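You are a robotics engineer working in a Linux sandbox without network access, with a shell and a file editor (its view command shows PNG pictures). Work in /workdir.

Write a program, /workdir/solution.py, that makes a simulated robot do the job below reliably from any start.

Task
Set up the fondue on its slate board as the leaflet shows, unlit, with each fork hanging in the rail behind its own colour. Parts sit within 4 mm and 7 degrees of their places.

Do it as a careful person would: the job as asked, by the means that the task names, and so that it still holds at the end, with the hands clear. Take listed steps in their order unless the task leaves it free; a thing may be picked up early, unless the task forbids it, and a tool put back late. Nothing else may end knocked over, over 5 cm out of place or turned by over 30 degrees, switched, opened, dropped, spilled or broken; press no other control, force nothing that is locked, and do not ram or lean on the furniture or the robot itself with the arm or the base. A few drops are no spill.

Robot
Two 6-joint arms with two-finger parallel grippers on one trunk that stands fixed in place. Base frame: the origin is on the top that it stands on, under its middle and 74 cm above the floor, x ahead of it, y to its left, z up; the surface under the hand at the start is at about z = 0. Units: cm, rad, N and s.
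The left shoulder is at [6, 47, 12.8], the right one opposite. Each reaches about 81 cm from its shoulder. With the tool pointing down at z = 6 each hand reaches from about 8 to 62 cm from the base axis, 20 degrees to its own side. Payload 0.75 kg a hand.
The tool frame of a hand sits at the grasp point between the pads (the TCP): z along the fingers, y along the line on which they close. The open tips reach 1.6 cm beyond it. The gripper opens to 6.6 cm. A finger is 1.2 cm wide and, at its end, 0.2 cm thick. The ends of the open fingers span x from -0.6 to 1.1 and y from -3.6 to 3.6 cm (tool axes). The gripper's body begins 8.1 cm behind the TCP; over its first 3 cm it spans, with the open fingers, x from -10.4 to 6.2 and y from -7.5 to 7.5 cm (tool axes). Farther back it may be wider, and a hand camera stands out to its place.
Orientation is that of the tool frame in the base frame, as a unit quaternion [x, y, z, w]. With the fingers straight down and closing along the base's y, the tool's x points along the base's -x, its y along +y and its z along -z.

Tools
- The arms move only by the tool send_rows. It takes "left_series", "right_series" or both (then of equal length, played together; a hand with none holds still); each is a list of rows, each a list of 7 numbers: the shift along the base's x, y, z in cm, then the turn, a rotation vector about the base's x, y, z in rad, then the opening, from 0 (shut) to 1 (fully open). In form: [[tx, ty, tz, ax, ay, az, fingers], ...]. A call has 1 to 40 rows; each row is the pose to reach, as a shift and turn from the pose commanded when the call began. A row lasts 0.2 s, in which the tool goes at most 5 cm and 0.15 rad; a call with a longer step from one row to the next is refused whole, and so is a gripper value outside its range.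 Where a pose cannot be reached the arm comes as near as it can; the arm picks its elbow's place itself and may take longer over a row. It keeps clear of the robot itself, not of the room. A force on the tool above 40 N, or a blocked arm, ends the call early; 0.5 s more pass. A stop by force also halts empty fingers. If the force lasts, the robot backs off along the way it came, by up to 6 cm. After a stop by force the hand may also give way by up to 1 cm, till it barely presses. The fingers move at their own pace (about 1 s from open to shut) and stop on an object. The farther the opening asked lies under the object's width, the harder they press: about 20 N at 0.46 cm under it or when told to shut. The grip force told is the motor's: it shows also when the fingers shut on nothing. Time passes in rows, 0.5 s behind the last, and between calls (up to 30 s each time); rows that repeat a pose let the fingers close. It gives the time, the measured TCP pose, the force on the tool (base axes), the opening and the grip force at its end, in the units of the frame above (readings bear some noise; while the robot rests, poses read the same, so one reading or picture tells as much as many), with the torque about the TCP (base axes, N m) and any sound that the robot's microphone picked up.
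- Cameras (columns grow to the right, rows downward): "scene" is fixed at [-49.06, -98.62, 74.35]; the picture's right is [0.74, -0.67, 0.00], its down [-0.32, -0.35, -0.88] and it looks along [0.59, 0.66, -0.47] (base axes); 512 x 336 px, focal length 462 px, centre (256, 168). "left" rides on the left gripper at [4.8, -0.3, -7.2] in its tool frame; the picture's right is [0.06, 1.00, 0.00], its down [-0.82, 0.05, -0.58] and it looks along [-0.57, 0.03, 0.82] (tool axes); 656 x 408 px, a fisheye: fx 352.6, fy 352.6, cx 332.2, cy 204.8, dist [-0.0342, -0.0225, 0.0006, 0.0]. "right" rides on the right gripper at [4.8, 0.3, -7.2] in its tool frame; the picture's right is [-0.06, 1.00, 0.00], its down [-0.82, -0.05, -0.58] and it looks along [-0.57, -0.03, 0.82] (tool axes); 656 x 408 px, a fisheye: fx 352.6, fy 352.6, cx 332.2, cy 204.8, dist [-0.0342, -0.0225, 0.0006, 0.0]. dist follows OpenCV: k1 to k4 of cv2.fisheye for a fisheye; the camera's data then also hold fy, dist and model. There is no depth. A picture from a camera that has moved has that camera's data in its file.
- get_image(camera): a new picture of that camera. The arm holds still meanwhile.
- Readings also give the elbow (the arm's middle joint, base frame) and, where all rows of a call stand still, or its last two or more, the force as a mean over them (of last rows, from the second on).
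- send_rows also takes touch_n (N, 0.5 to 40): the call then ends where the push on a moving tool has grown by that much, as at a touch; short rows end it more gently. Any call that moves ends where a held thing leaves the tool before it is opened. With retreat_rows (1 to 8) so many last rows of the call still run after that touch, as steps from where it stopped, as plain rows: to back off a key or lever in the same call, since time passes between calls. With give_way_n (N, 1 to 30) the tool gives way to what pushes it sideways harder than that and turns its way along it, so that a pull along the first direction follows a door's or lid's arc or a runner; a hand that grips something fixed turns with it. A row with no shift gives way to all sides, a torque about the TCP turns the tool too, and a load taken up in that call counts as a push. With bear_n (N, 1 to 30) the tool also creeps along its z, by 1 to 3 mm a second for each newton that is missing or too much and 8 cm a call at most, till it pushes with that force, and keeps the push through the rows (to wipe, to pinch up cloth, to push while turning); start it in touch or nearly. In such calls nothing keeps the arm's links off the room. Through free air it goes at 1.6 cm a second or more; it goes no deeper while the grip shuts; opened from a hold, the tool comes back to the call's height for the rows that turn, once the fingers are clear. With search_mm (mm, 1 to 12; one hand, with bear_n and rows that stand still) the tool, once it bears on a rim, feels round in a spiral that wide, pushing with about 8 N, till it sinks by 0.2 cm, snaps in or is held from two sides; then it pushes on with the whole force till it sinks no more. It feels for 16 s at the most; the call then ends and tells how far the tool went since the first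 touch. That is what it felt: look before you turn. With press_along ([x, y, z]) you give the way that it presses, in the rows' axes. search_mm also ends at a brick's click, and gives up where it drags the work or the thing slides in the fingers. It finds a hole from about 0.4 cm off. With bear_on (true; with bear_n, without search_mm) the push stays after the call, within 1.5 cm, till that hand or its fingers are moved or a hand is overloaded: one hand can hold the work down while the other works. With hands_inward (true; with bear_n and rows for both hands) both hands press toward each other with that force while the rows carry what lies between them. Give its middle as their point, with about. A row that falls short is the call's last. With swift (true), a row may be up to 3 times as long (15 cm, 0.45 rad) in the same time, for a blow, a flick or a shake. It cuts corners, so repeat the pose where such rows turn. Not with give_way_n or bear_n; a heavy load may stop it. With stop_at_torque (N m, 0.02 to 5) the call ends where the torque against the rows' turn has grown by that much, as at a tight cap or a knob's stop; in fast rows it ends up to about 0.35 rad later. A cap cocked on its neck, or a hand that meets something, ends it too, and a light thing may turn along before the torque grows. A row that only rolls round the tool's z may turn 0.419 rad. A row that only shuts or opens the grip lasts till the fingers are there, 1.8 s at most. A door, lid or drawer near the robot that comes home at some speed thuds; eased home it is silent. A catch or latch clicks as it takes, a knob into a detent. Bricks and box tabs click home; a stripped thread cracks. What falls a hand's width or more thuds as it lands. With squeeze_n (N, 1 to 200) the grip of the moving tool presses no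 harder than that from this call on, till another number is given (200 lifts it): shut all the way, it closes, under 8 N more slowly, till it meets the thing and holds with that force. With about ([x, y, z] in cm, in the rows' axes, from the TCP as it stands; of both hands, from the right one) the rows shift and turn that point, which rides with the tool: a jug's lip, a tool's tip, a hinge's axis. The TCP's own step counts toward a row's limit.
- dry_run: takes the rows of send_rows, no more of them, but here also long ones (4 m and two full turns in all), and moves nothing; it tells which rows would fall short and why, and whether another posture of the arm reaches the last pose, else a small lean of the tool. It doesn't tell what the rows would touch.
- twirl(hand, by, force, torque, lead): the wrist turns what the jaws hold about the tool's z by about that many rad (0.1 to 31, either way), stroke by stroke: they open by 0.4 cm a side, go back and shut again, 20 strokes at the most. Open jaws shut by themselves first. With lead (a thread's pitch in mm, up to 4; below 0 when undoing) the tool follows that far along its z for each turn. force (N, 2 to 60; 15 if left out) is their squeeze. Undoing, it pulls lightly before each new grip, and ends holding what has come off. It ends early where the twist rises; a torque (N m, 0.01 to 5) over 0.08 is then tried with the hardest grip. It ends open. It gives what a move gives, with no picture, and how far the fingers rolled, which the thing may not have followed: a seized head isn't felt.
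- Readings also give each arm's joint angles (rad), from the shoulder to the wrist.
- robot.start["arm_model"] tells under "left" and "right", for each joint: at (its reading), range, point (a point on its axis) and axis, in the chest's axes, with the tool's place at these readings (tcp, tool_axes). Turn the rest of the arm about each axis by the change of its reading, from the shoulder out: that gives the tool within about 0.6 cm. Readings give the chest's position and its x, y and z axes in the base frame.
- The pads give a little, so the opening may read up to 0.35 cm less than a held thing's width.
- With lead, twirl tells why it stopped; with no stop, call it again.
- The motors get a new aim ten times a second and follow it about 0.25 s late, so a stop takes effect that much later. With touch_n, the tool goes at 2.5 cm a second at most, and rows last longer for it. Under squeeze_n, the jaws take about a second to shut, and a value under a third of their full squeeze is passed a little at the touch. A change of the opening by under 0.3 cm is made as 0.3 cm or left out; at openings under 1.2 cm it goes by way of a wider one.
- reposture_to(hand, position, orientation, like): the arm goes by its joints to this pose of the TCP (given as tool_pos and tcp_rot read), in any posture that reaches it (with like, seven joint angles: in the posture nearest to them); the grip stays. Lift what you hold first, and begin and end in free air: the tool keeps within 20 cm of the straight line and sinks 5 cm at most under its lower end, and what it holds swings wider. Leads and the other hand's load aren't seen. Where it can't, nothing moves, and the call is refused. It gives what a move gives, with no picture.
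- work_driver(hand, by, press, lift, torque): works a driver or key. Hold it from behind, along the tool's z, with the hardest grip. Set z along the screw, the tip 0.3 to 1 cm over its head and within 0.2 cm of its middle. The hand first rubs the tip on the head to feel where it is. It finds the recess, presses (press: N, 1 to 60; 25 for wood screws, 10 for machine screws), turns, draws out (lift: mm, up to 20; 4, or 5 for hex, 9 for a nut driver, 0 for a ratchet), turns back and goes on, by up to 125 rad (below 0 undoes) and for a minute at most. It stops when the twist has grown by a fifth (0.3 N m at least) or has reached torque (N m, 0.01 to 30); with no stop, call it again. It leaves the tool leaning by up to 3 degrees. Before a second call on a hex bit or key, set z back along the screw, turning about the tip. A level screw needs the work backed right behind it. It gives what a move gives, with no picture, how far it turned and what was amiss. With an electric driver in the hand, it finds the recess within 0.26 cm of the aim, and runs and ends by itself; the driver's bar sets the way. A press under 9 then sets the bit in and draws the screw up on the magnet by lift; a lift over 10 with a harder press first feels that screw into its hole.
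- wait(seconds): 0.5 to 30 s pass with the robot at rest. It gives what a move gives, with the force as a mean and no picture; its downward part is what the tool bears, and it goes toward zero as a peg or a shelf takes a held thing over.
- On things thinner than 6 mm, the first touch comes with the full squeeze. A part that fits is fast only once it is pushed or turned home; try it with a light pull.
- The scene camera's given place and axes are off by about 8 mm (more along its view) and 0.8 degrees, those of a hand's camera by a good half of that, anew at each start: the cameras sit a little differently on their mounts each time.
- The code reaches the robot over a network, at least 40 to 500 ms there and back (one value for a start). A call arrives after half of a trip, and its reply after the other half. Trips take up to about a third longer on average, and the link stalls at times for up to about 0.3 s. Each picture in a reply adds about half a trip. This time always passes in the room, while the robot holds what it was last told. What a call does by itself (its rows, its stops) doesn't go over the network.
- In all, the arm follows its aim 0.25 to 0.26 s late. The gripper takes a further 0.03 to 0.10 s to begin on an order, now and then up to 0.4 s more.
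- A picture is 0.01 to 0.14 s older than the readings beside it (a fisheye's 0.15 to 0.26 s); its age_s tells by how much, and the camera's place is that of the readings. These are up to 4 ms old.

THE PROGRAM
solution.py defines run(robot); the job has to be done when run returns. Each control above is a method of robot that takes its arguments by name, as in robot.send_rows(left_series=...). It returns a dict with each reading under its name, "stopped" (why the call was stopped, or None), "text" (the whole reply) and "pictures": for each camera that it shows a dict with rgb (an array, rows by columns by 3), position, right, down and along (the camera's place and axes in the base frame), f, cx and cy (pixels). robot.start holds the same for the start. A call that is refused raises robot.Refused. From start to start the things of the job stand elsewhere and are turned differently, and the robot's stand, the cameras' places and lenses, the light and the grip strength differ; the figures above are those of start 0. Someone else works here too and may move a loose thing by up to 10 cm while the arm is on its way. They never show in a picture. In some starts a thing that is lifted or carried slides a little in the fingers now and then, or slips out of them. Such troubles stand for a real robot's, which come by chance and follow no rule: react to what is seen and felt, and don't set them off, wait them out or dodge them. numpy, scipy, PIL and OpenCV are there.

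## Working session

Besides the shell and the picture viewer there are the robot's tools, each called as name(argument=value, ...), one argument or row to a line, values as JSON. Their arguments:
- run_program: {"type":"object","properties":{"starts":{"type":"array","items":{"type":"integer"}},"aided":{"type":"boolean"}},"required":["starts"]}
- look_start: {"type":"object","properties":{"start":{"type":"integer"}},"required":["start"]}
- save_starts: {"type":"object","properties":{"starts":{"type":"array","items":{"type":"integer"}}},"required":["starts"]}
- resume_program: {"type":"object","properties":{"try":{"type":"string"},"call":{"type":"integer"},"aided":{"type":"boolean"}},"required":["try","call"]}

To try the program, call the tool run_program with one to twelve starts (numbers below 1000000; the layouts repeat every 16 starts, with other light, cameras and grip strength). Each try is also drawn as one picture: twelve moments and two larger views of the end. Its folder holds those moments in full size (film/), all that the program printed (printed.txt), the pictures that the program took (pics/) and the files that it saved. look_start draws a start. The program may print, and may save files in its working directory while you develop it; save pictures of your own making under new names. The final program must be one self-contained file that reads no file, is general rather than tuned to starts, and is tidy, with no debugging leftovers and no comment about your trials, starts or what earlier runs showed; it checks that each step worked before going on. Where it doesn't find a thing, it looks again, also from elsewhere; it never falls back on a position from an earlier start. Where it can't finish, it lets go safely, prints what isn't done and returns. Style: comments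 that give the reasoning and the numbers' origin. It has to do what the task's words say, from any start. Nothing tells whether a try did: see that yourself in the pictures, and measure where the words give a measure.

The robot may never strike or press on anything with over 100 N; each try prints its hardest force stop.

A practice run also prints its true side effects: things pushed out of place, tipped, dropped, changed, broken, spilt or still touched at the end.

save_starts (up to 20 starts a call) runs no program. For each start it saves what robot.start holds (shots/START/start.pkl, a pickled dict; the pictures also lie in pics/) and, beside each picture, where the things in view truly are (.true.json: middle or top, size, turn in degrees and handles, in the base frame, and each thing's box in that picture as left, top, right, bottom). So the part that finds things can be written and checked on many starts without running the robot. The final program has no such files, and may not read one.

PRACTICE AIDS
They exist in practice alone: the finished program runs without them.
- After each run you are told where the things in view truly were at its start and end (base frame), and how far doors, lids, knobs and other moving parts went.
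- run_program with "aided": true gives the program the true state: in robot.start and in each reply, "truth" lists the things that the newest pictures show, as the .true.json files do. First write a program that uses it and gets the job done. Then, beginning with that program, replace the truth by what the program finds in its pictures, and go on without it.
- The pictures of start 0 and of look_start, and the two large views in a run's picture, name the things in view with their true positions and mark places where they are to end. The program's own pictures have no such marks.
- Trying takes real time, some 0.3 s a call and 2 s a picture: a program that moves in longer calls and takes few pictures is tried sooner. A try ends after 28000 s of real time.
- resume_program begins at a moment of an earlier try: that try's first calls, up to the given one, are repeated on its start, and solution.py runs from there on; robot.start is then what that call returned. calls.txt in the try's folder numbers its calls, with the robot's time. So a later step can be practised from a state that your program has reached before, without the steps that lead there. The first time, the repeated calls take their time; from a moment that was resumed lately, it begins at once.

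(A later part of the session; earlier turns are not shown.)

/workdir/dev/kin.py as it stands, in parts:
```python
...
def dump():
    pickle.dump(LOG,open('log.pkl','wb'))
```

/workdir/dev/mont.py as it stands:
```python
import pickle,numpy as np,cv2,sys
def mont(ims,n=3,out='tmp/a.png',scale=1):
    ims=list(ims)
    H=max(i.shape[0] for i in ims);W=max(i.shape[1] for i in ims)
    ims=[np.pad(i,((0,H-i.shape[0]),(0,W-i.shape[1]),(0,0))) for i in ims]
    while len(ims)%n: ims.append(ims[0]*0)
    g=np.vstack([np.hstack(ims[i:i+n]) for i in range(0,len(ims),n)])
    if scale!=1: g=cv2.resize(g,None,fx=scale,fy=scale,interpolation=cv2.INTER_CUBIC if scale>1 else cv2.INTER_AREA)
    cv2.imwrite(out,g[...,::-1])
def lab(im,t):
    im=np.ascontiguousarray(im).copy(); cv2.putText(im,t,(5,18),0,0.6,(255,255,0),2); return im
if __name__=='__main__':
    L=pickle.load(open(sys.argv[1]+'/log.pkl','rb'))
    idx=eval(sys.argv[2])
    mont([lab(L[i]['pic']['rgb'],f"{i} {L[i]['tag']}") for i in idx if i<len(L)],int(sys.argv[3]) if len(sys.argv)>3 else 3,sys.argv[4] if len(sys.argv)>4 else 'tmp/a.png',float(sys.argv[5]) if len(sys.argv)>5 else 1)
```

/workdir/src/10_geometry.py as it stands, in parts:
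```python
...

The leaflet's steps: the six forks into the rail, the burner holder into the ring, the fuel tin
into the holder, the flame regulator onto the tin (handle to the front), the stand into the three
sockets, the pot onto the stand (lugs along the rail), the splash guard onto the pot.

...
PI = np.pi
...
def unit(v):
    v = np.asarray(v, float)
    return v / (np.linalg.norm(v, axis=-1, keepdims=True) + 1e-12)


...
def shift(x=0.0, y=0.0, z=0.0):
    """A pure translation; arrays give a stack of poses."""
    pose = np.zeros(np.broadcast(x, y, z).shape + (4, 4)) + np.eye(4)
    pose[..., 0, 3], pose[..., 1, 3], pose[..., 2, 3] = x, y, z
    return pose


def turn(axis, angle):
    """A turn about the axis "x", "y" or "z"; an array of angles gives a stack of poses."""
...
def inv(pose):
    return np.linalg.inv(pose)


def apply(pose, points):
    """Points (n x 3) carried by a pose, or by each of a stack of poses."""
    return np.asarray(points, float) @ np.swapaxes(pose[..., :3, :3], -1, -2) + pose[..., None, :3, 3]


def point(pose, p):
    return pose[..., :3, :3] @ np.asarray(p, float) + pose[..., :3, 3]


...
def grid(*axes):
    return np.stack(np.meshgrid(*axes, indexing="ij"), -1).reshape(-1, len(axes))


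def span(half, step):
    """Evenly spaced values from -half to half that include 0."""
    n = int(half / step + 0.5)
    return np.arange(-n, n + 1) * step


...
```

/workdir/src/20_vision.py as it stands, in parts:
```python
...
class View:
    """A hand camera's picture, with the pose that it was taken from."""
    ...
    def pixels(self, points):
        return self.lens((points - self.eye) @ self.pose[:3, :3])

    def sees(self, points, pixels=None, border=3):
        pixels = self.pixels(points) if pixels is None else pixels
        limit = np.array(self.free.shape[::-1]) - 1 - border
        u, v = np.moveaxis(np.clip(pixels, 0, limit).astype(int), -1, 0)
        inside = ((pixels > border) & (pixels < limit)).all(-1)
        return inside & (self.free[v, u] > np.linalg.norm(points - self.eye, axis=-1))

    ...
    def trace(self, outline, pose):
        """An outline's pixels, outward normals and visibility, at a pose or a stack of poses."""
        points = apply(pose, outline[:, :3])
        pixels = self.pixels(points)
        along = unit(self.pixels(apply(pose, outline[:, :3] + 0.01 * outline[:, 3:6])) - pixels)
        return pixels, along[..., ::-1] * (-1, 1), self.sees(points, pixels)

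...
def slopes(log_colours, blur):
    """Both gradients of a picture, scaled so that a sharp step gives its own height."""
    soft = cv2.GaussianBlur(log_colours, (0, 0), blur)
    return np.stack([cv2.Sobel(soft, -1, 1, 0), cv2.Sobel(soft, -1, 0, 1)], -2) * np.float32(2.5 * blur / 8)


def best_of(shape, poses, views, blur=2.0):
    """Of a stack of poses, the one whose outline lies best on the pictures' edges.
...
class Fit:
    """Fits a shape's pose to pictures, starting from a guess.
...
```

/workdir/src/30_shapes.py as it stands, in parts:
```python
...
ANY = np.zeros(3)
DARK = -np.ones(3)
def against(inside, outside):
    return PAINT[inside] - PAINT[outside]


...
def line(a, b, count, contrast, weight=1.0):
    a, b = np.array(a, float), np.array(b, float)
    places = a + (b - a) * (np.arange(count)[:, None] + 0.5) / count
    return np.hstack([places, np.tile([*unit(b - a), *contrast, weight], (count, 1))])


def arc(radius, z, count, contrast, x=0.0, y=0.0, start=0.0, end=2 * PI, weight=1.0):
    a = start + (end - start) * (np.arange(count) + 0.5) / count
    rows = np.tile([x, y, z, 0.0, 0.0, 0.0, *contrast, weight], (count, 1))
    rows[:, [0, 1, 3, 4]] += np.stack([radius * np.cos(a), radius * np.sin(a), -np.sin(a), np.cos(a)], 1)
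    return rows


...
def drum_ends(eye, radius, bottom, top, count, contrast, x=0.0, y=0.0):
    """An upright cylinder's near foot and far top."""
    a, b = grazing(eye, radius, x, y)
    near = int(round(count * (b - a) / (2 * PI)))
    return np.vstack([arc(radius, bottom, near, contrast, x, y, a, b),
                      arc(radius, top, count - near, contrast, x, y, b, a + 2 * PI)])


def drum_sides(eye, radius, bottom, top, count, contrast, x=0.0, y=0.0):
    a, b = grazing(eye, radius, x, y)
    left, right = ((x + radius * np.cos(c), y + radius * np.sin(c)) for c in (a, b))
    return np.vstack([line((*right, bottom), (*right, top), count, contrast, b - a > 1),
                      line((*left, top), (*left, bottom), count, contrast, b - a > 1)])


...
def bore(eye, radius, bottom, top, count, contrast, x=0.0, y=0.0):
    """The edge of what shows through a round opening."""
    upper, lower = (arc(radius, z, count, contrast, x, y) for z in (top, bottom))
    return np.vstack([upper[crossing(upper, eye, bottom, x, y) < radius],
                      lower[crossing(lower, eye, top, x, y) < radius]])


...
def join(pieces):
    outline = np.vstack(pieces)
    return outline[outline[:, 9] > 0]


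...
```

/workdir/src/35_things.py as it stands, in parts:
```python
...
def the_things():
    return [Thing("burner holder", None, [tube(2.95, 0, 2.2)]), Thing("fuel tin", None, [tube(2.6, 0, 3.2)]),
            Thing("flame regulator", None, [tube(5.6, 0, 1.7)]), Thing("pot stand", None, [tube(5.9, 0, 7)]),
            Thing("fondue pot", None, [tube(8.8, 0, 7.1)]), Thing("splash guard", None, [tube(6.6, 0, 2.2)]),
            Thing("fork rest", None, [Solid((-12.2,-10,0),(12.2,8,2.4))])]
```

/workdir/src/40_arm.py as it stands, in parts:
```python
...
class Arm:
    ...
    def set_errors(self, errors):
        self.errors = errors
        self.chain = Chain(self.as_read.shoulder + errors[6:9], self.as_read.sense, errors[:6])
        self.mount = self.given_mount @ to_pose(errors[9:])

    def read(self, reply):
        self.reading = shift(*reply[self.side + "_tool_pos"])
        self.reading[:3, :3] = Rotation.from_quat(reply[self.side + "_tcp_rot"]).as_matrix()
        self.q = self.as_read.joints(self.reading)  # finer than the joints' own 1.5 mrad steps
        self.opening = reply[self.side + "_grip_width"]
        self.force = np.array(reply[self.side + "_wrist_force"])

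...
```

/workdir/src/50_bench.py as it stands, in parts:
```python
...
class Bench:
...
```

```bash
cd /workdir; cat runs/008_*/notes.txt; cat > dev/load.py <<'E'
import sys,glob,pickle,time,json,os
exec(''.join(open(f).read() for f in sorted(glob.glob('/workdir/src/*.py'))))
sys.path.insert(0,'/workdir/dev')
from mont import mont,lab
np.set_printoptions(precision=2,suppress=True,linewidth=170)
class _R: pass
def rd(d,call,cam): return cv2.imread(f'{d}/pics/{call:03d}_{cam}.png')[...,::-1].copy()
class Run:
    def __init__(s,d):
        s.d=d; s.L=pickle.load(open(d+'/log.pkl','rb')); r=_R(); r.start=s.L['start']; s.bench=Bench(r); s.V=s.L['views']
        for a in s.bench.arms: a.set_errors(s.L['errors'][a.side])
    def view(s,i):
        m=s.V[i]
        for a in s.bench.arms: a.q=m['q'][a.side]; a.opening=m['opening'][a.side]
        rep=s.L['calls'][m['call']-1][2]; p=dict(rep['pictures'][m['side']]); p['rgb']=rd(s.d,m['call'],m['side'])
        v=View(p,s.bench.arms[m['side']=='right']); v.truth=rep.get('truth') or []; v.tag=m['tag']; v.index=i
        return v
    def tagged(s,tag): return [s.view(i) for i,m in enumerate(s.V) if m['tag']==tag]
def tr(v,name):
    T=[t for t in v.truth if t['name']==name]
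    return shift(*T[0]['centre'][:2])@turn('z',np.radians(T[0]['yaw'])) if T else None
def draw(v,items,k=2,crop=None):
    im=cv2.resize(v.rgb.clip(0,255).astype('u1'),None,fx=k,fy=k,interpolation=cv2.INTER_CUBIC); P=[]
    for shape,pose in items:
        o=shape(point(inv(pose),v.eye)); px,n,seen=v.trace(o,pose); P.append(px[seen])
        for p,m,sn in zip(px,n,seen):
            a=(p+.5)*k-.5
            if np.abs(a).max()<5000:
                cv2.line(im,tuple(np.rint(a*16).astype(int)),tuple(np.rint((a+m*3)*16).astype(int)),(255,0,255) if sn else (255,160,0),1,cv2.LINE_AA,4)
    if crop:
        P=np.vstack(P[:1]); c=(P.max(0)+P.min(0))/2*k if len(P) else np.array([328,204])*k
        x=int(np.clip(c[0]-crop[0]/2,0,max(0,im.shape[1]-crop[0]))); y=int(np.clip(c[1]-crop[1]/2,0,max(0,im.shape[0]-crop[1]))); im=im[y:y+crop[1],x:x+crop[0]]
    return im
E
cat > tmp/x.py <<'E'
exec(open('dev/load.py').read())
R=Run('runs/008_start0')
mont([lab(v.rgb.astype('u1'),f'{v.index} {v.tag}') for v in [R.view(i) for i in range(len(R.V))] if v.tag=='survey'],4,scale=.7)
mont([lab(v.rgb.astype('u1'),f'{v.index} {v.tag}') for v in [R.view(i) for i in range(len(R.V))] if v.tag not in('','survey')][:20],4,'tmp/b.png',scale=.75)
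E
OMP_NUM_THREADS=1 python3 tmp/x.py
```

```text
[36 v15 74s] calib [8, 8] 1.052 [41.217, 3.395] -88.476 [-0.017, 0.001, 0.005, 0.028, 0.039, -0.019, 0.409, -0.369, -0.016, 0.0, 0.004, 0.003, 0.264, 0.068, 0.169] [0.039, 0.013, -0.008, -0.135, -0.003, 0.015, -0.409, 0.369, -0.084, -0.005, -0.001, -0.001, 0.188, -0.121, 0.931]
[108 v48 189s] cpu 8.494
[41 v16 97s] calib [8, 8] 0.569 [46.943, -1.554] -173.909 [-0.008, 0.006, -0.011, 0.034, 0.006, 0.014, 0.144, -0.072, 0.014, -0.009, 0.004, 0.002, -0.066, 0.041, -0.388] [0.01, 0.004, -0.002, -0.049, -0.004, 0.057, -0.144, 0.072, -0.143, -0.0, 0.0, 0.001, -0.379, 0.089, 0.831]
[86 v36 184s] no view flame regulator 25
[114 v48 247s] cpu 10.983
[35 v15 74s] calib [8, 8] 0.627 [50.952, 0.714] -9.1 [-0.004, 0.0, 0.001, 0.012, 0.052, 0.016, 0.164, 0.0, -0.039, 0.005, -0.002, -0.001, -0.046, -0.581, 0.811] [0.017, -0.0, -0.001, -0.037, 0.022, -0.037, -0.164, -0.0, -0.169, -0.004, 0.004, 0.002, 0.141, -0.682, 0.117]
[107 v48 209s] cpu 9.177
[41 v15 96s] calib [8, 8] 0.72 [42.421, 4.833] -91.496 [-0.016, -0.002, 0.003, 0.059, -0.028, -0.001, 0.083, -0.063, 0.001, 0.0, 0.002, 0.002, -0.856, 0.3, 0.228] [-0.006, -0.0, 0.009, -0.018, -0.015, -0.019, -0.083, 0.063, 0.024, -0.002, 0.001, 0.001, -0.399, 0.447, -0.152]
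[83 v35 166s] no view flame regulator 25
[90 v38 178s] no view fondue pot 85
[110 v46 223s] cpu 8.755[ WARN:0@0.921] global loadsave.cpp:275 findDecoder imread_('runs/008_start0/pics/005_left.png'): can't open/read file: check file path/integrity
Traceback (most recent call last):
  File "/workdir/tmp/x.py", line 3, in <module>
    mont([lab(v.rgb.astype('u1'),f'{v.index} {v.tag}') for v in [R.view(i) for i in range(len(R.V))] if v.tag=='survey'],4,scale=.7)
                                                                 ~~~~~~^^^
  File "<string>", line 15, in view
  File "<string>", line 7, in rd
TypeError: 'NoneType' object is not subscriptable
```

View /workdir/tmp/a.png

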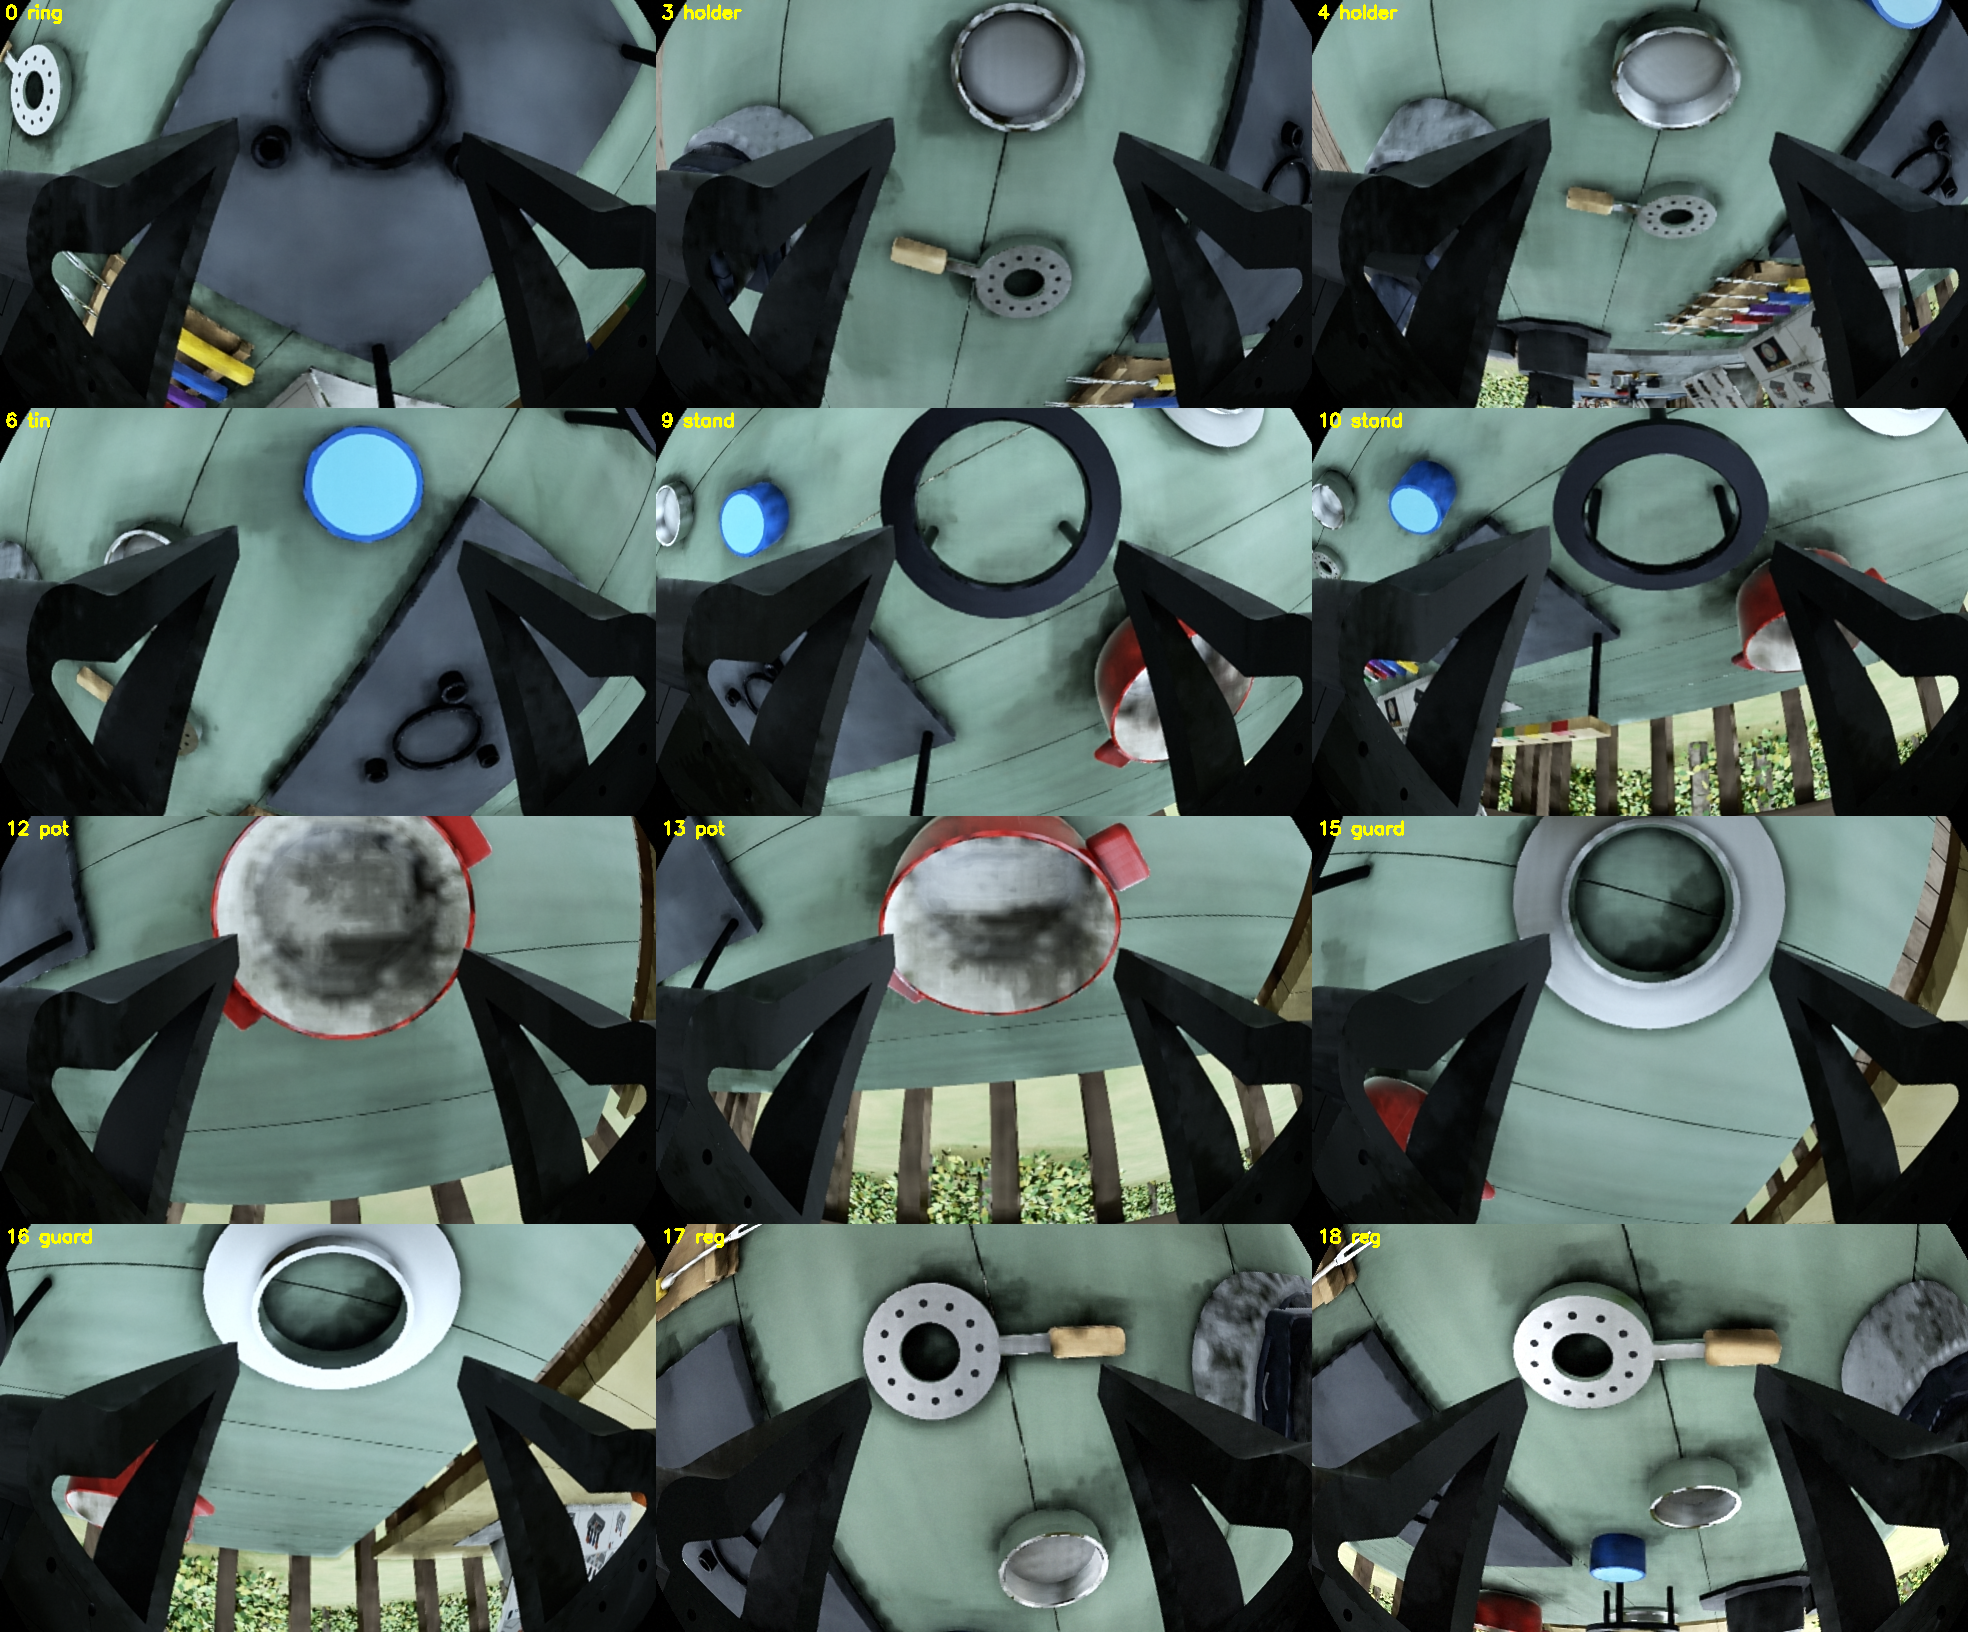

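View /workdir/tmp/b.png

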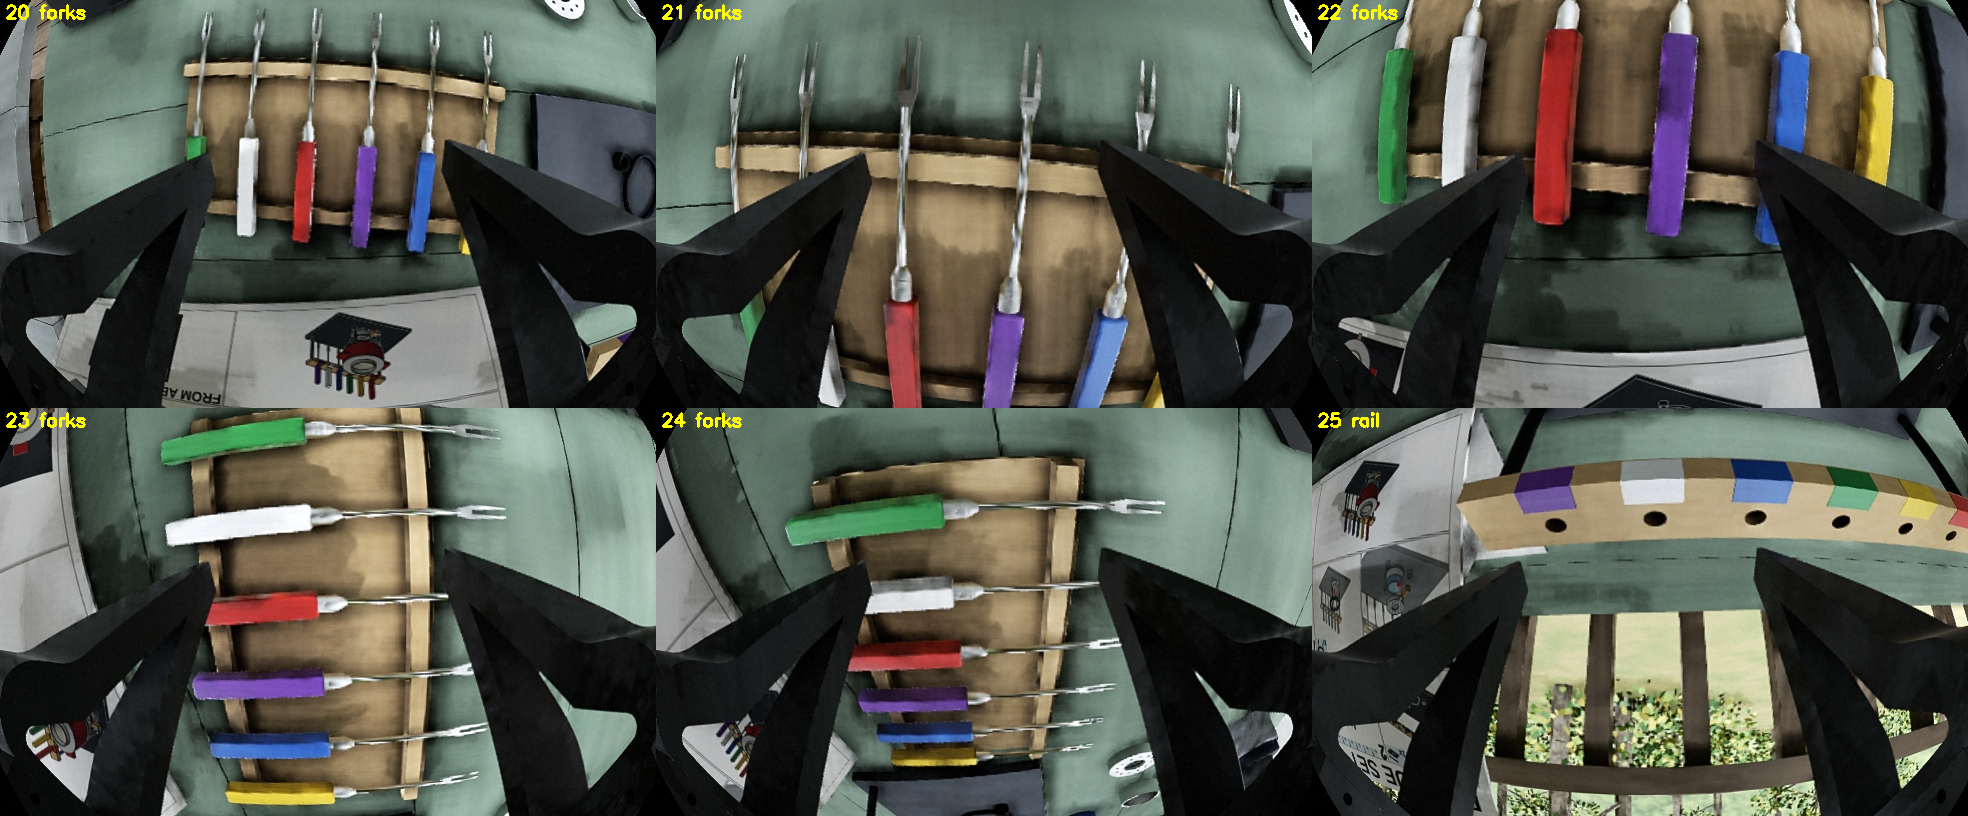

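```bash
cd /workdir && ls runs/008_start0 runs/008_start0/pics | head -30; ls runs/008_start0/pics | wc -l; head -8 runs/008_start0/calls.txt
```

```text
runs/008_start0:
calls.txt
film
film.png
log.pkl
notes.txt
pics
printed.txt
solution.py

runs/008_start0/pics:
000_left.json
000_left.png
000_right.json
000_right.png
000_scene.json
000_scene.png
003_left.json
003_left.png
006_left.json
006_left.png
008_left.json
008_left.png
012_left.json
012_left.png
015_left.json
015_left.png
017_left.json
017_left.png
020_left.json
104
1 2.8 s send_rows
2 4.3 s send_rows
3 4.4 s get_image
4 10.6 s send_rows
5 10.7 s get_image
6 14.7 s send_rows
7 14.8 s get_image
8 19.9 s send_rows
```

```bash
cd /workdir && python3 - <<'E'
p='dev/load.py'; s=open(p).read()
s=s.replace("def rd(d,call,cam): return cv2.imread(f'{d}/pics/{call:03d}_{cam}.png')[...,::-1].copy()",
"def rd(d,i):\n    fs=sorted([f for f in glob.glob(d+'/pics/*.png') if not os.path.basename(f).startswith('000_')],key=lambda f:int(os.path.basename(f).split('_')[0]))\n    return cv2.imread(fs[i])[...,::-1].copy()")
s=s.replace("rd(s.d,m['call'],m['side'])","rd(s.d,i)")
open(p,'w').write(s)
E
rm tmp/a.png tmp/b.png; OMP_NUM_THREADS=1 python3 tmp/x.py
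```

```text
(no output)
```

View /workdir/tmp/a.png

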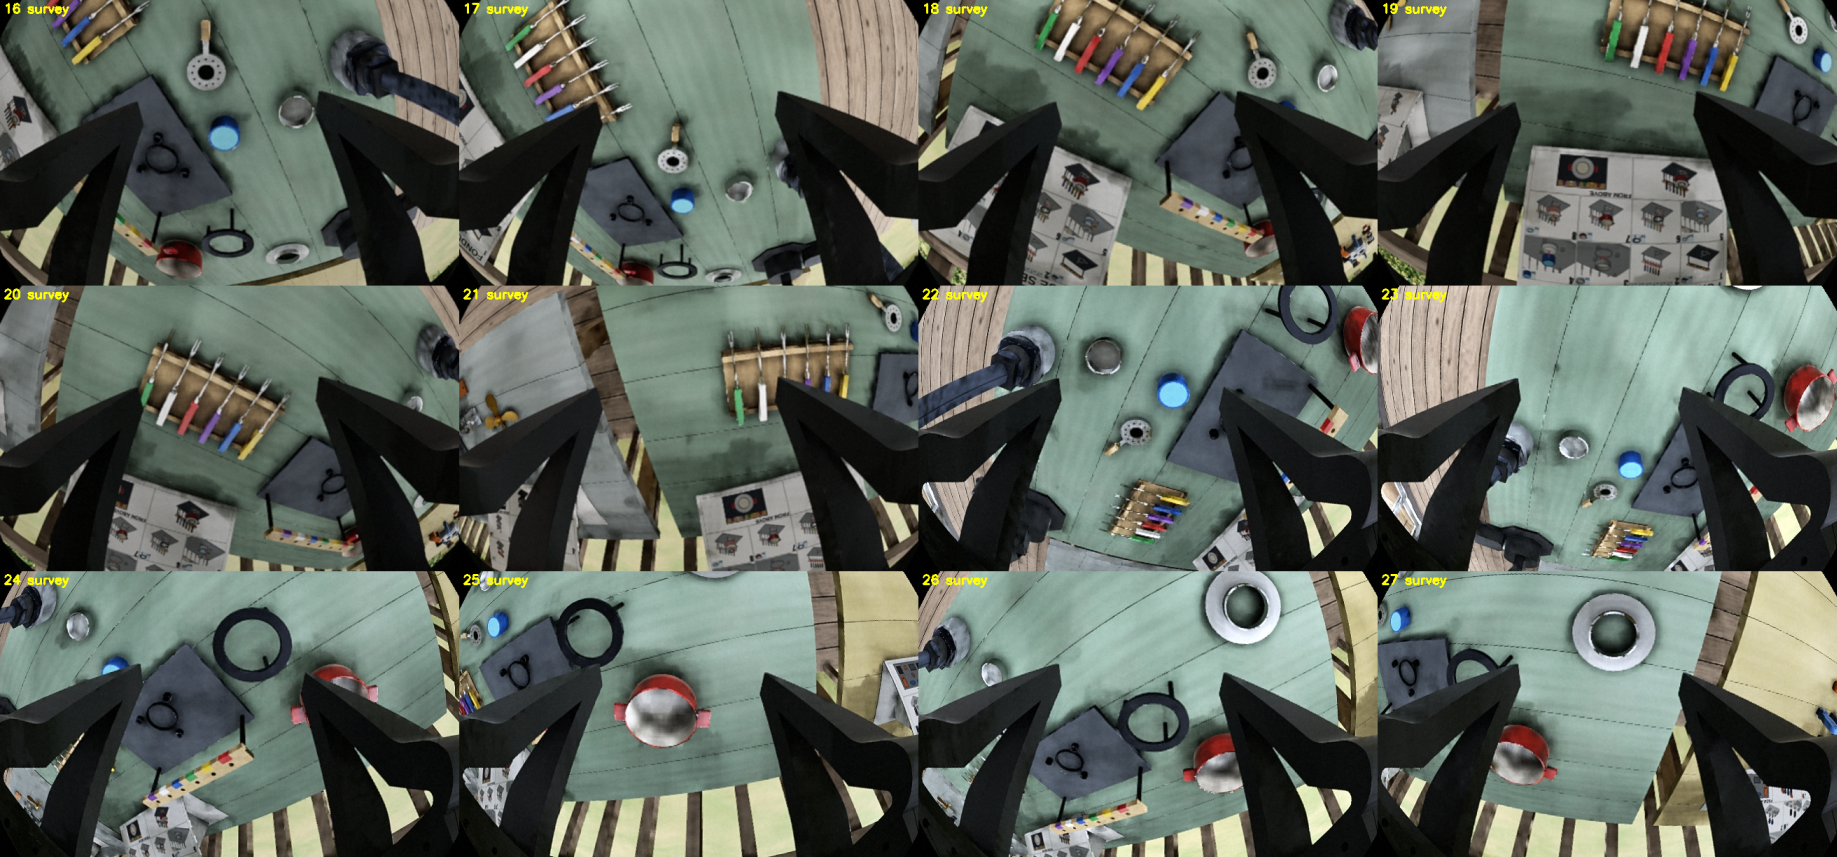

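View /workdir/tmp/b.png

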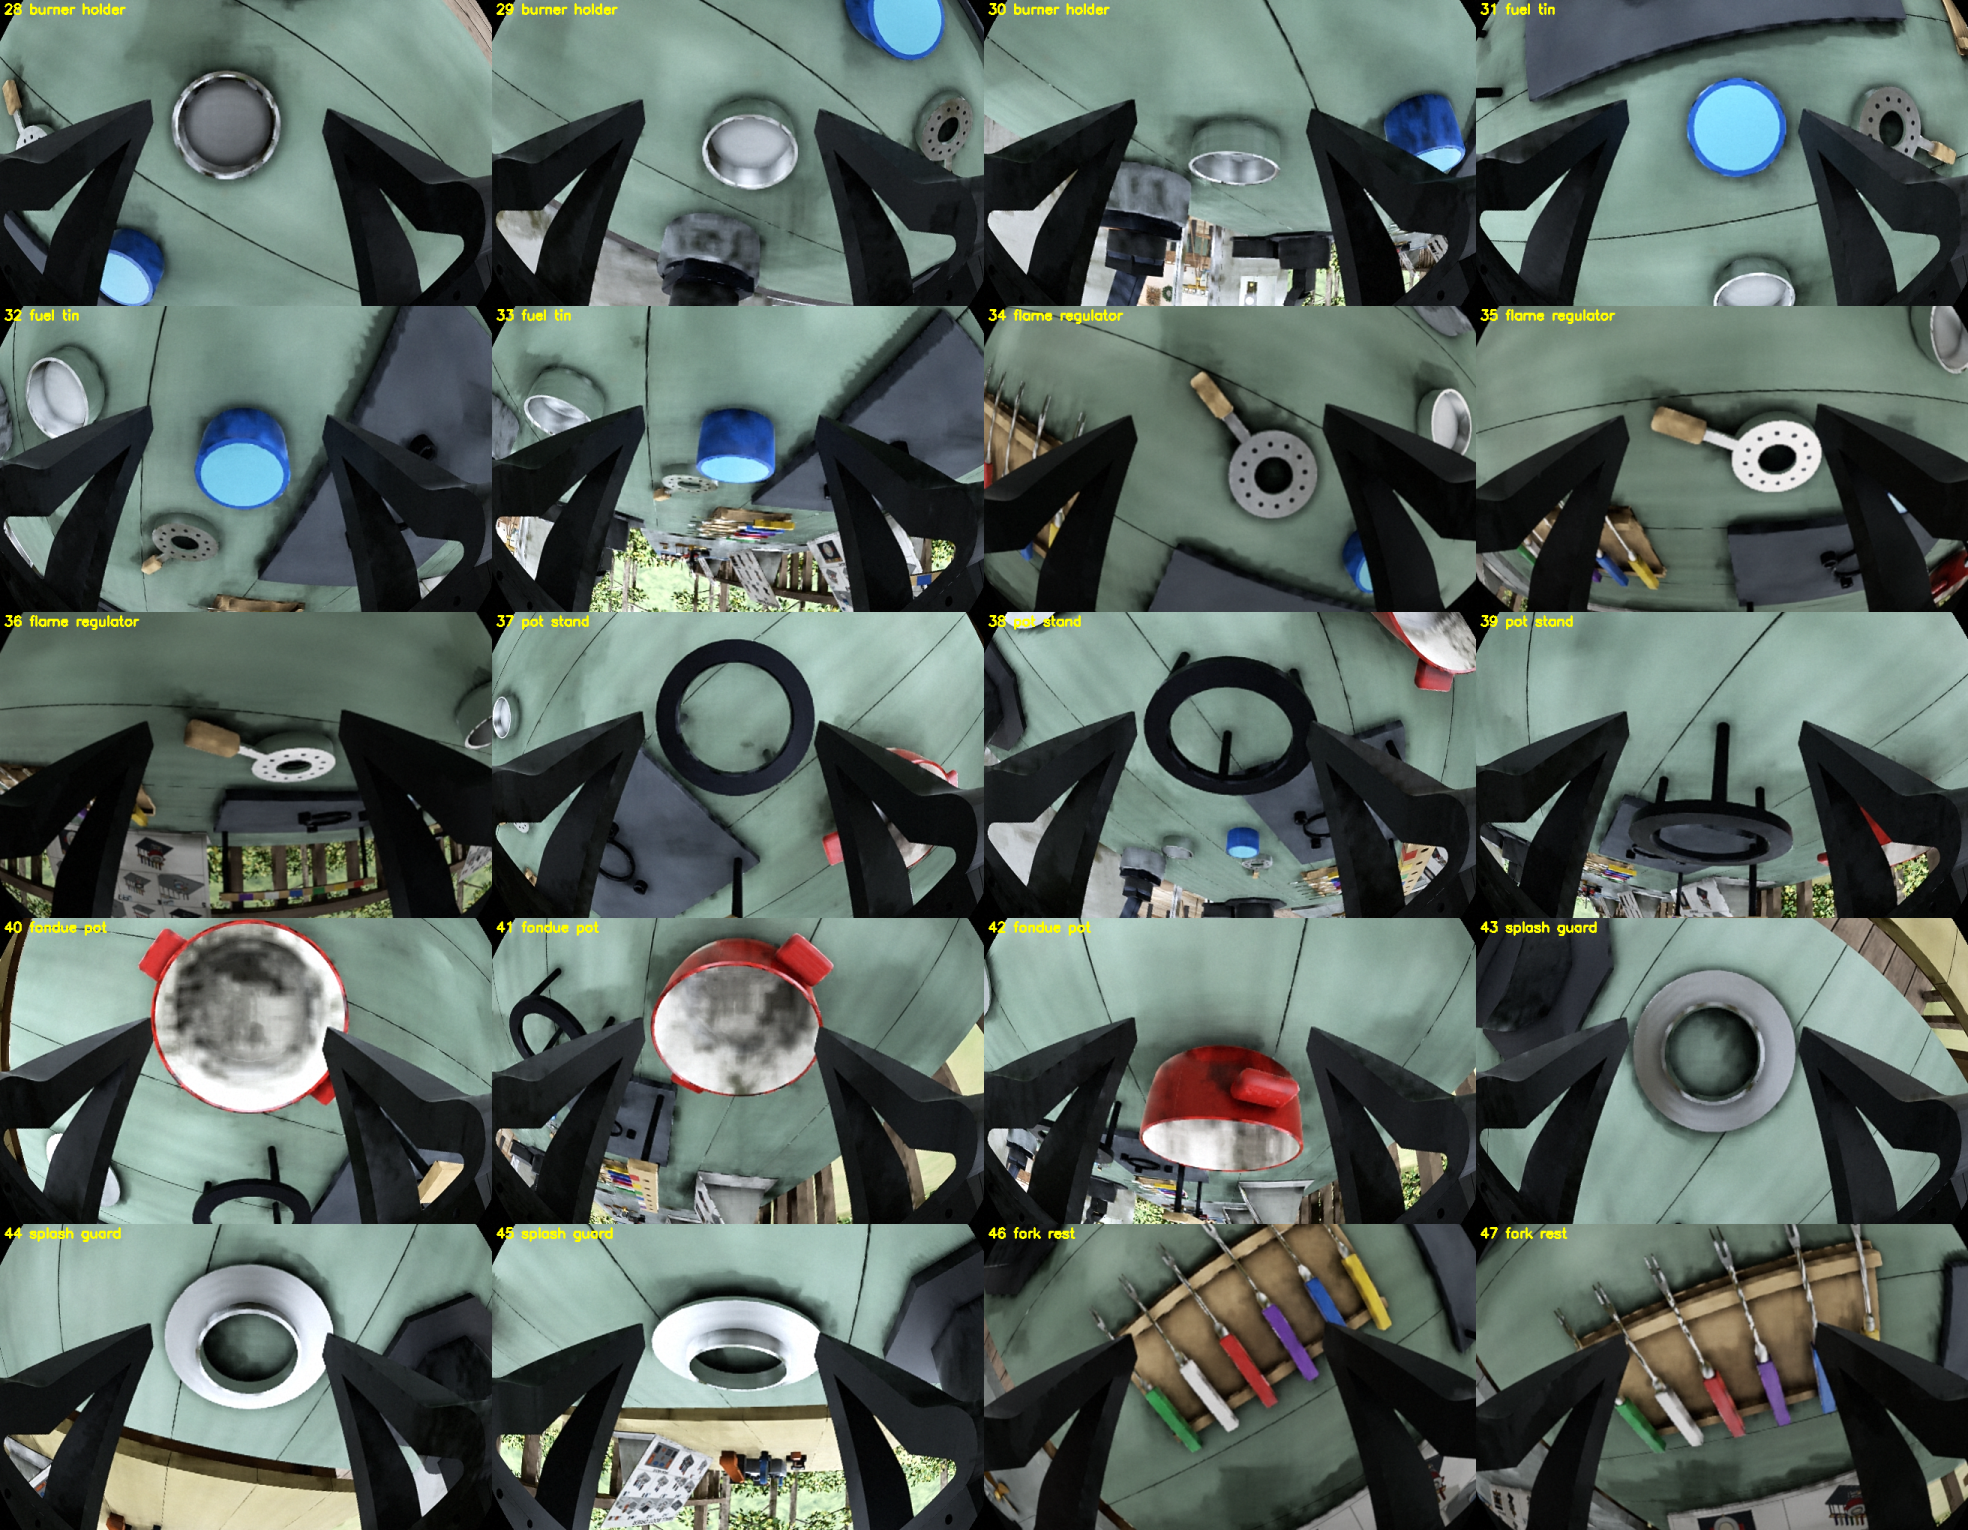

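```bash
cd /workdir && cat > tmp/x.py <<'E'
exec(open('dev/load.py').read())
Rs=[Run(d) for d in sorted(glob.glob('runs/008_*'))]
simple={'burner holder':lambda e:join([arc(2.95,2.2,60,ANY),arc(2.7,2.2,60,ANY)]),
'fuel tin':lambda e:join([drum_ends(e,2.6,0,3.2,60,against('blue','table')),drum_sides(e,2.6,0,3.2,8,against('blue','table'))]),
'flame regulator':lambda e:join([arc(2.95,1.1,60,against('steel','table')),arc(1.25,1.1,30,DARK)]),
'pot stand':lambda e:join([drum_ends(e,5.9,6.3,7,80,DARK),bore(e,4.5,6.3,7,60,-DARK)]),
'fondue pot':lambda e:join([arc(6.1,7.1,90,against('white','red'))]),
'splash guard':lambda e:join([arc(6.6,1.0,90,against('steel','table'))])}
ims=[];P={}
for name,sh in simple.items():
    rmax=3.5 if name in('burner holder','fuel tin','flame regulator') else 7.2
    zmax=3.6 if rmax<4 or name=='splash guard' else 7.6
    res=rmax/600
    rr=np.arange(0.3,rmax,res*2); zz=np.arange(-0.3,zmax,res*2); E=np.zeros((len(zz),len(rr))); N=E+1e-6
    for R in Rs:
        V=R.tagged(name); g=tr(V[0],name)
        if name=='flame regulator': g=g@shift(x=-2.65)
        g=best_of(sh,shift(*grid(span(1.5,.1),span(1.5,.1),span(.4,.2)).T)@g,V)
        f0=Fit(sh,g,V,(1e-4,1e-4,1e-4,1,1,1)); out=[]
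        for v in V:
            f=Fit(sh,f0.pose,[v],(1e-4,1e-4,1e-4,.05,.05,.05)); out.append((f.pose-f0.pose)[:3,3]); P[R.d,v.index]=f.pose
            F=slopes(np.log(v.rgb+12),0.8).reshape(408,656,6)
            for a in np.arange(0,2*PI,PI/18):
                pts=np.stack(np.broadcast_arrays(rr[None]*np.cos(a),rr[None]*np.sin(a),zz[:,None]),-1)
                W=apply(f.pose,pts); px=v.pixels(W).astype('f4'); t=unit(v.pixels(apply(f.pose,pts+.01*np.array([-np.sin(a),np.cos(a),0])))-px)
                gx=cv2.remap(F[...,:3].copy(),px[...,0],px[...,1],1);gy=cv2.remap(F[...,3:].copy(),px[...,0],px[...,1],1)
                s=v.sees(W,px); E+=s*np.tanh(np.linalg.norm(gx*t[...,1:]-gy*t[...,:1],axis=-1)/.8); N+=s
        print(name,R.d[-7:],f0.pose[:3,3]-tr(V[0],name)[:3,3],round(f0.match,2),*out)
    E=E/N; im=cv2.resize(cv2.applyColorMap((255*E/E.max()).astype('u1'),cv2.COLORMAP_INFERNO)[::-1,:,::-1],None,fx=2,fy=2)
    pk=np.argwhere((E==cv2.dilate(E,np.ones((13,13))))&(E>.3*E.max()))
    print('  peaks',[(round(rr[j],2).item(),round(zz[i],2).item(),round(E[i,j],2).item()) for i,j in sorted(pk,key=lambda p:-E[tuple(p)])[:8]])
    ims.append(lab(im,name))
mont(ims,3); pickle.dump(P,open('tmp/P.pkl','wb'))
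E
OMP_NUM_THREADS=1 python3 tmp/x.py
```

```text
burner holder _start0 [-0.09 -0.51  0.01] 0.84 [0.02 0.02 0.05] [ 0.02 -0.01  0.08] [-0.04  0.04 -0.01]
burner holder start13 [ 0.06 -0.2   0.06] 0.82 [ 0.01 -0.04  0.02] [0.   0.03 0.02] [-0.02 -0.01  0.01]
burner holder _start8 [-0.88 -0.03  0.01] 0.83 [-0.01 -0.    0.05] [0.03 0.02 0.03] [-0.05  0.03  0.01]
burner holder _start9 [ 0.42 -0.43  0.05] 0.84 [0.01 0.02 0.04] [0.04 0.01 0.06] [-0.07 -0.02  0.  ]
  peaks [(2.96, 2.18, 0.62), (2.64, 2.04, 0.58), (3.01, 0.19, 0.36), (2.97, 0.46, 0.34), (2.73, -0.08, 0.34), (2.68, 0.28, 0.33), (2.8, -0.3, 0.33), (3.11, -0.26, 0.31)]
fuel tin _start0 [ 0.06 -0.55 -0.07] 0.58 [-0.06 -0.01  0.  ] [-0.02 -0.06 -0.08] [ 0.09 -0.01  0.01]
fuel tin start13 [ 0.22 -0.25  0.07] 0.5 [-0.03 -0.06 -0.02] [-0.03  0.01  0.01] [ 0.01  0.04 -0.02]
fuel tin _start8 [-0.71 -0.16 -0.09] 0.48 [-0.03  0.02 -0.05] [-0.01 -0.01 -0.03] [0.09 0.07 0.01]
fuel tin _start9 [ 0.59 -0.49 -0.15] 0.65 [-0.01 -0.01 -0.03] [ 0.01 -0.03 -0.03] [0.01 0.02 0.  ]
  peaks [(2.22, 3.21, 0.5), (2.54, 3.19, 0.45), (2.63, 1.76, 0.27), (2.67, 1.51, 0.27), (2.87, 0.78, 0.27), (2.96, 0.33, 0.26), (2.6, 0.04, 0.26), (2.7, 1.2, 0.26)]
flame regulator _start0 [0.96 2.36 0.18] 0.8 [-0.   -0.04  0.02] [-0.02  0.04  0.04] [-0.09  0.15  0.02]
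flame regulator start13 [1.09 2.26 0.16] 0.97 [ 0.   -0.01  0.  ] [0.   0.01 0.01]
flame regulator _start8 [-0.98  2.49  0.11] 0.93 [-0.02  0.03  0.  ] [ 0.02 -0.03  0.01] [ 0.01 -0.08  0.01]
flame regulator _start9 [ 2.37 -2.25  0.19] 0.79 [-0.03 -0.   -0.01] [0.06 0.   0.  ]
  peaks [(1.22, 1.08, 0.93), (2.96, 1.1, 0.73), (1.09, 1.76, 0.41), (1.16, 0.08, 0.37), (0.91, 1.29, 0.37), (2.98, 0.01, 0.35), (0.75, 0.34, 0.34), (3.01, 0.34, 0.33)]
pot stand _start0 [-0.25 -0.23 -0.13] 0.55 [0.03 0.   0.01] [-0.02  0.01  0.02] [-0.09  0.02 -0.04]
pot stand start13 [ 0.25 -0.33 -0.06] 0.6 [ 0.01 -0.02  0.01] [ 0.    0.02 -0.  ] [-0.02  0.03  0.01]
pot stand _start8 [-0.87 -0.02 -0.04] 0.64 [ 0.01  0.   -0.02] [-0.01 -0.03 -0.02] [0.01 0.02 0.02]
pot stand _start9 [ 0.55 -0.47 -0.06] 0.56 [ 0.    0.02 -0.02] [-0.01 -0.04 -0.01] [0.03 0.01 0.01]
  peaks [(5.89, 7.04, 0.81), (4.19, 6.92, 0.69), (4.21, 6.28, 0.68), (4.43, 5.46, 0.43), (6.3, 5.72, 0.36), (4.88, 3.88, 0.34), (5.75, 5.77, 0.29), (3.35, 7.26, 0.27)]
fondue pot _start0 [-0.46  0.01 -0.09] 0.6 [ 0.09 -0.09  0.19] [0.01 0.05 0.13] [-0.01  0.1  -0.  ]
fondue pot start13 [ 0.17 -0.32  0.03] 0.6 [ 0.1  -0.07  0.23] [-0.01 -0.05  0.04] [0.02 0.03 0.01]
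fondue pot _start8 [-0.89 -0.03  0.04] 0.52 [ 0.1  -0.06  0.24] [ 0.05 -0.03  0.04] [-0.08  0.    0.01]
fondue pot _start9 [ 0.59 -0.36 -0.03] 0.71 [-0.02 -0.01  0.06] [-0.04  0.02 -0.01]
  peaks [(6.13, 7.09, 0.66), (6.25, 1.69, 0.3), (6.56, 5.96, 0.28), (6.97, 5.17, 0.24), (7.09, 4.69, 0.23), (0.3, 4.45, 0.23), (7.19, 6.25, 0.21), (5.65, 0.95, 0.2)]
splash guard _start0 [-0.56 -0.28 -0.09] 0.9 [0.   0.02 0.01] [-0.   -0.03  0.07] [ 0.03 -0.07 -0.  ]
splash guard start13 [ 0.25 -0.2   0.03] 0.83 [ 0.01 -0.02  0.  ] [-0.01  0.02 -0.02] [-0.02 -0.01  0.  ]
splash guard _start8 [-0.91 -0.06  0.02] 0.9 [ 0.01  0.01 -0.01] [-0.02  0.    0.04] [ 0.02 -0.05  0.01]
splash guard _start9 [ 0.47 -0.33  0.02] 0.94 [0.   0.02 0.01] [ 0.02 -0.01  0.05] [-0.01 -0.03 -0.01]
  peaks [(3.56, 2.22, 0.78), (6.61, 1.0, 0.62), (3.56, 0.73, 0.62), (3.06, 1.0, 0.39), (2.92, 1.6, 0.34), (3.13, 0.47, 0.34), (3.3, 3.52, 0.3), (2.46, 1.28, 0.3)]
```

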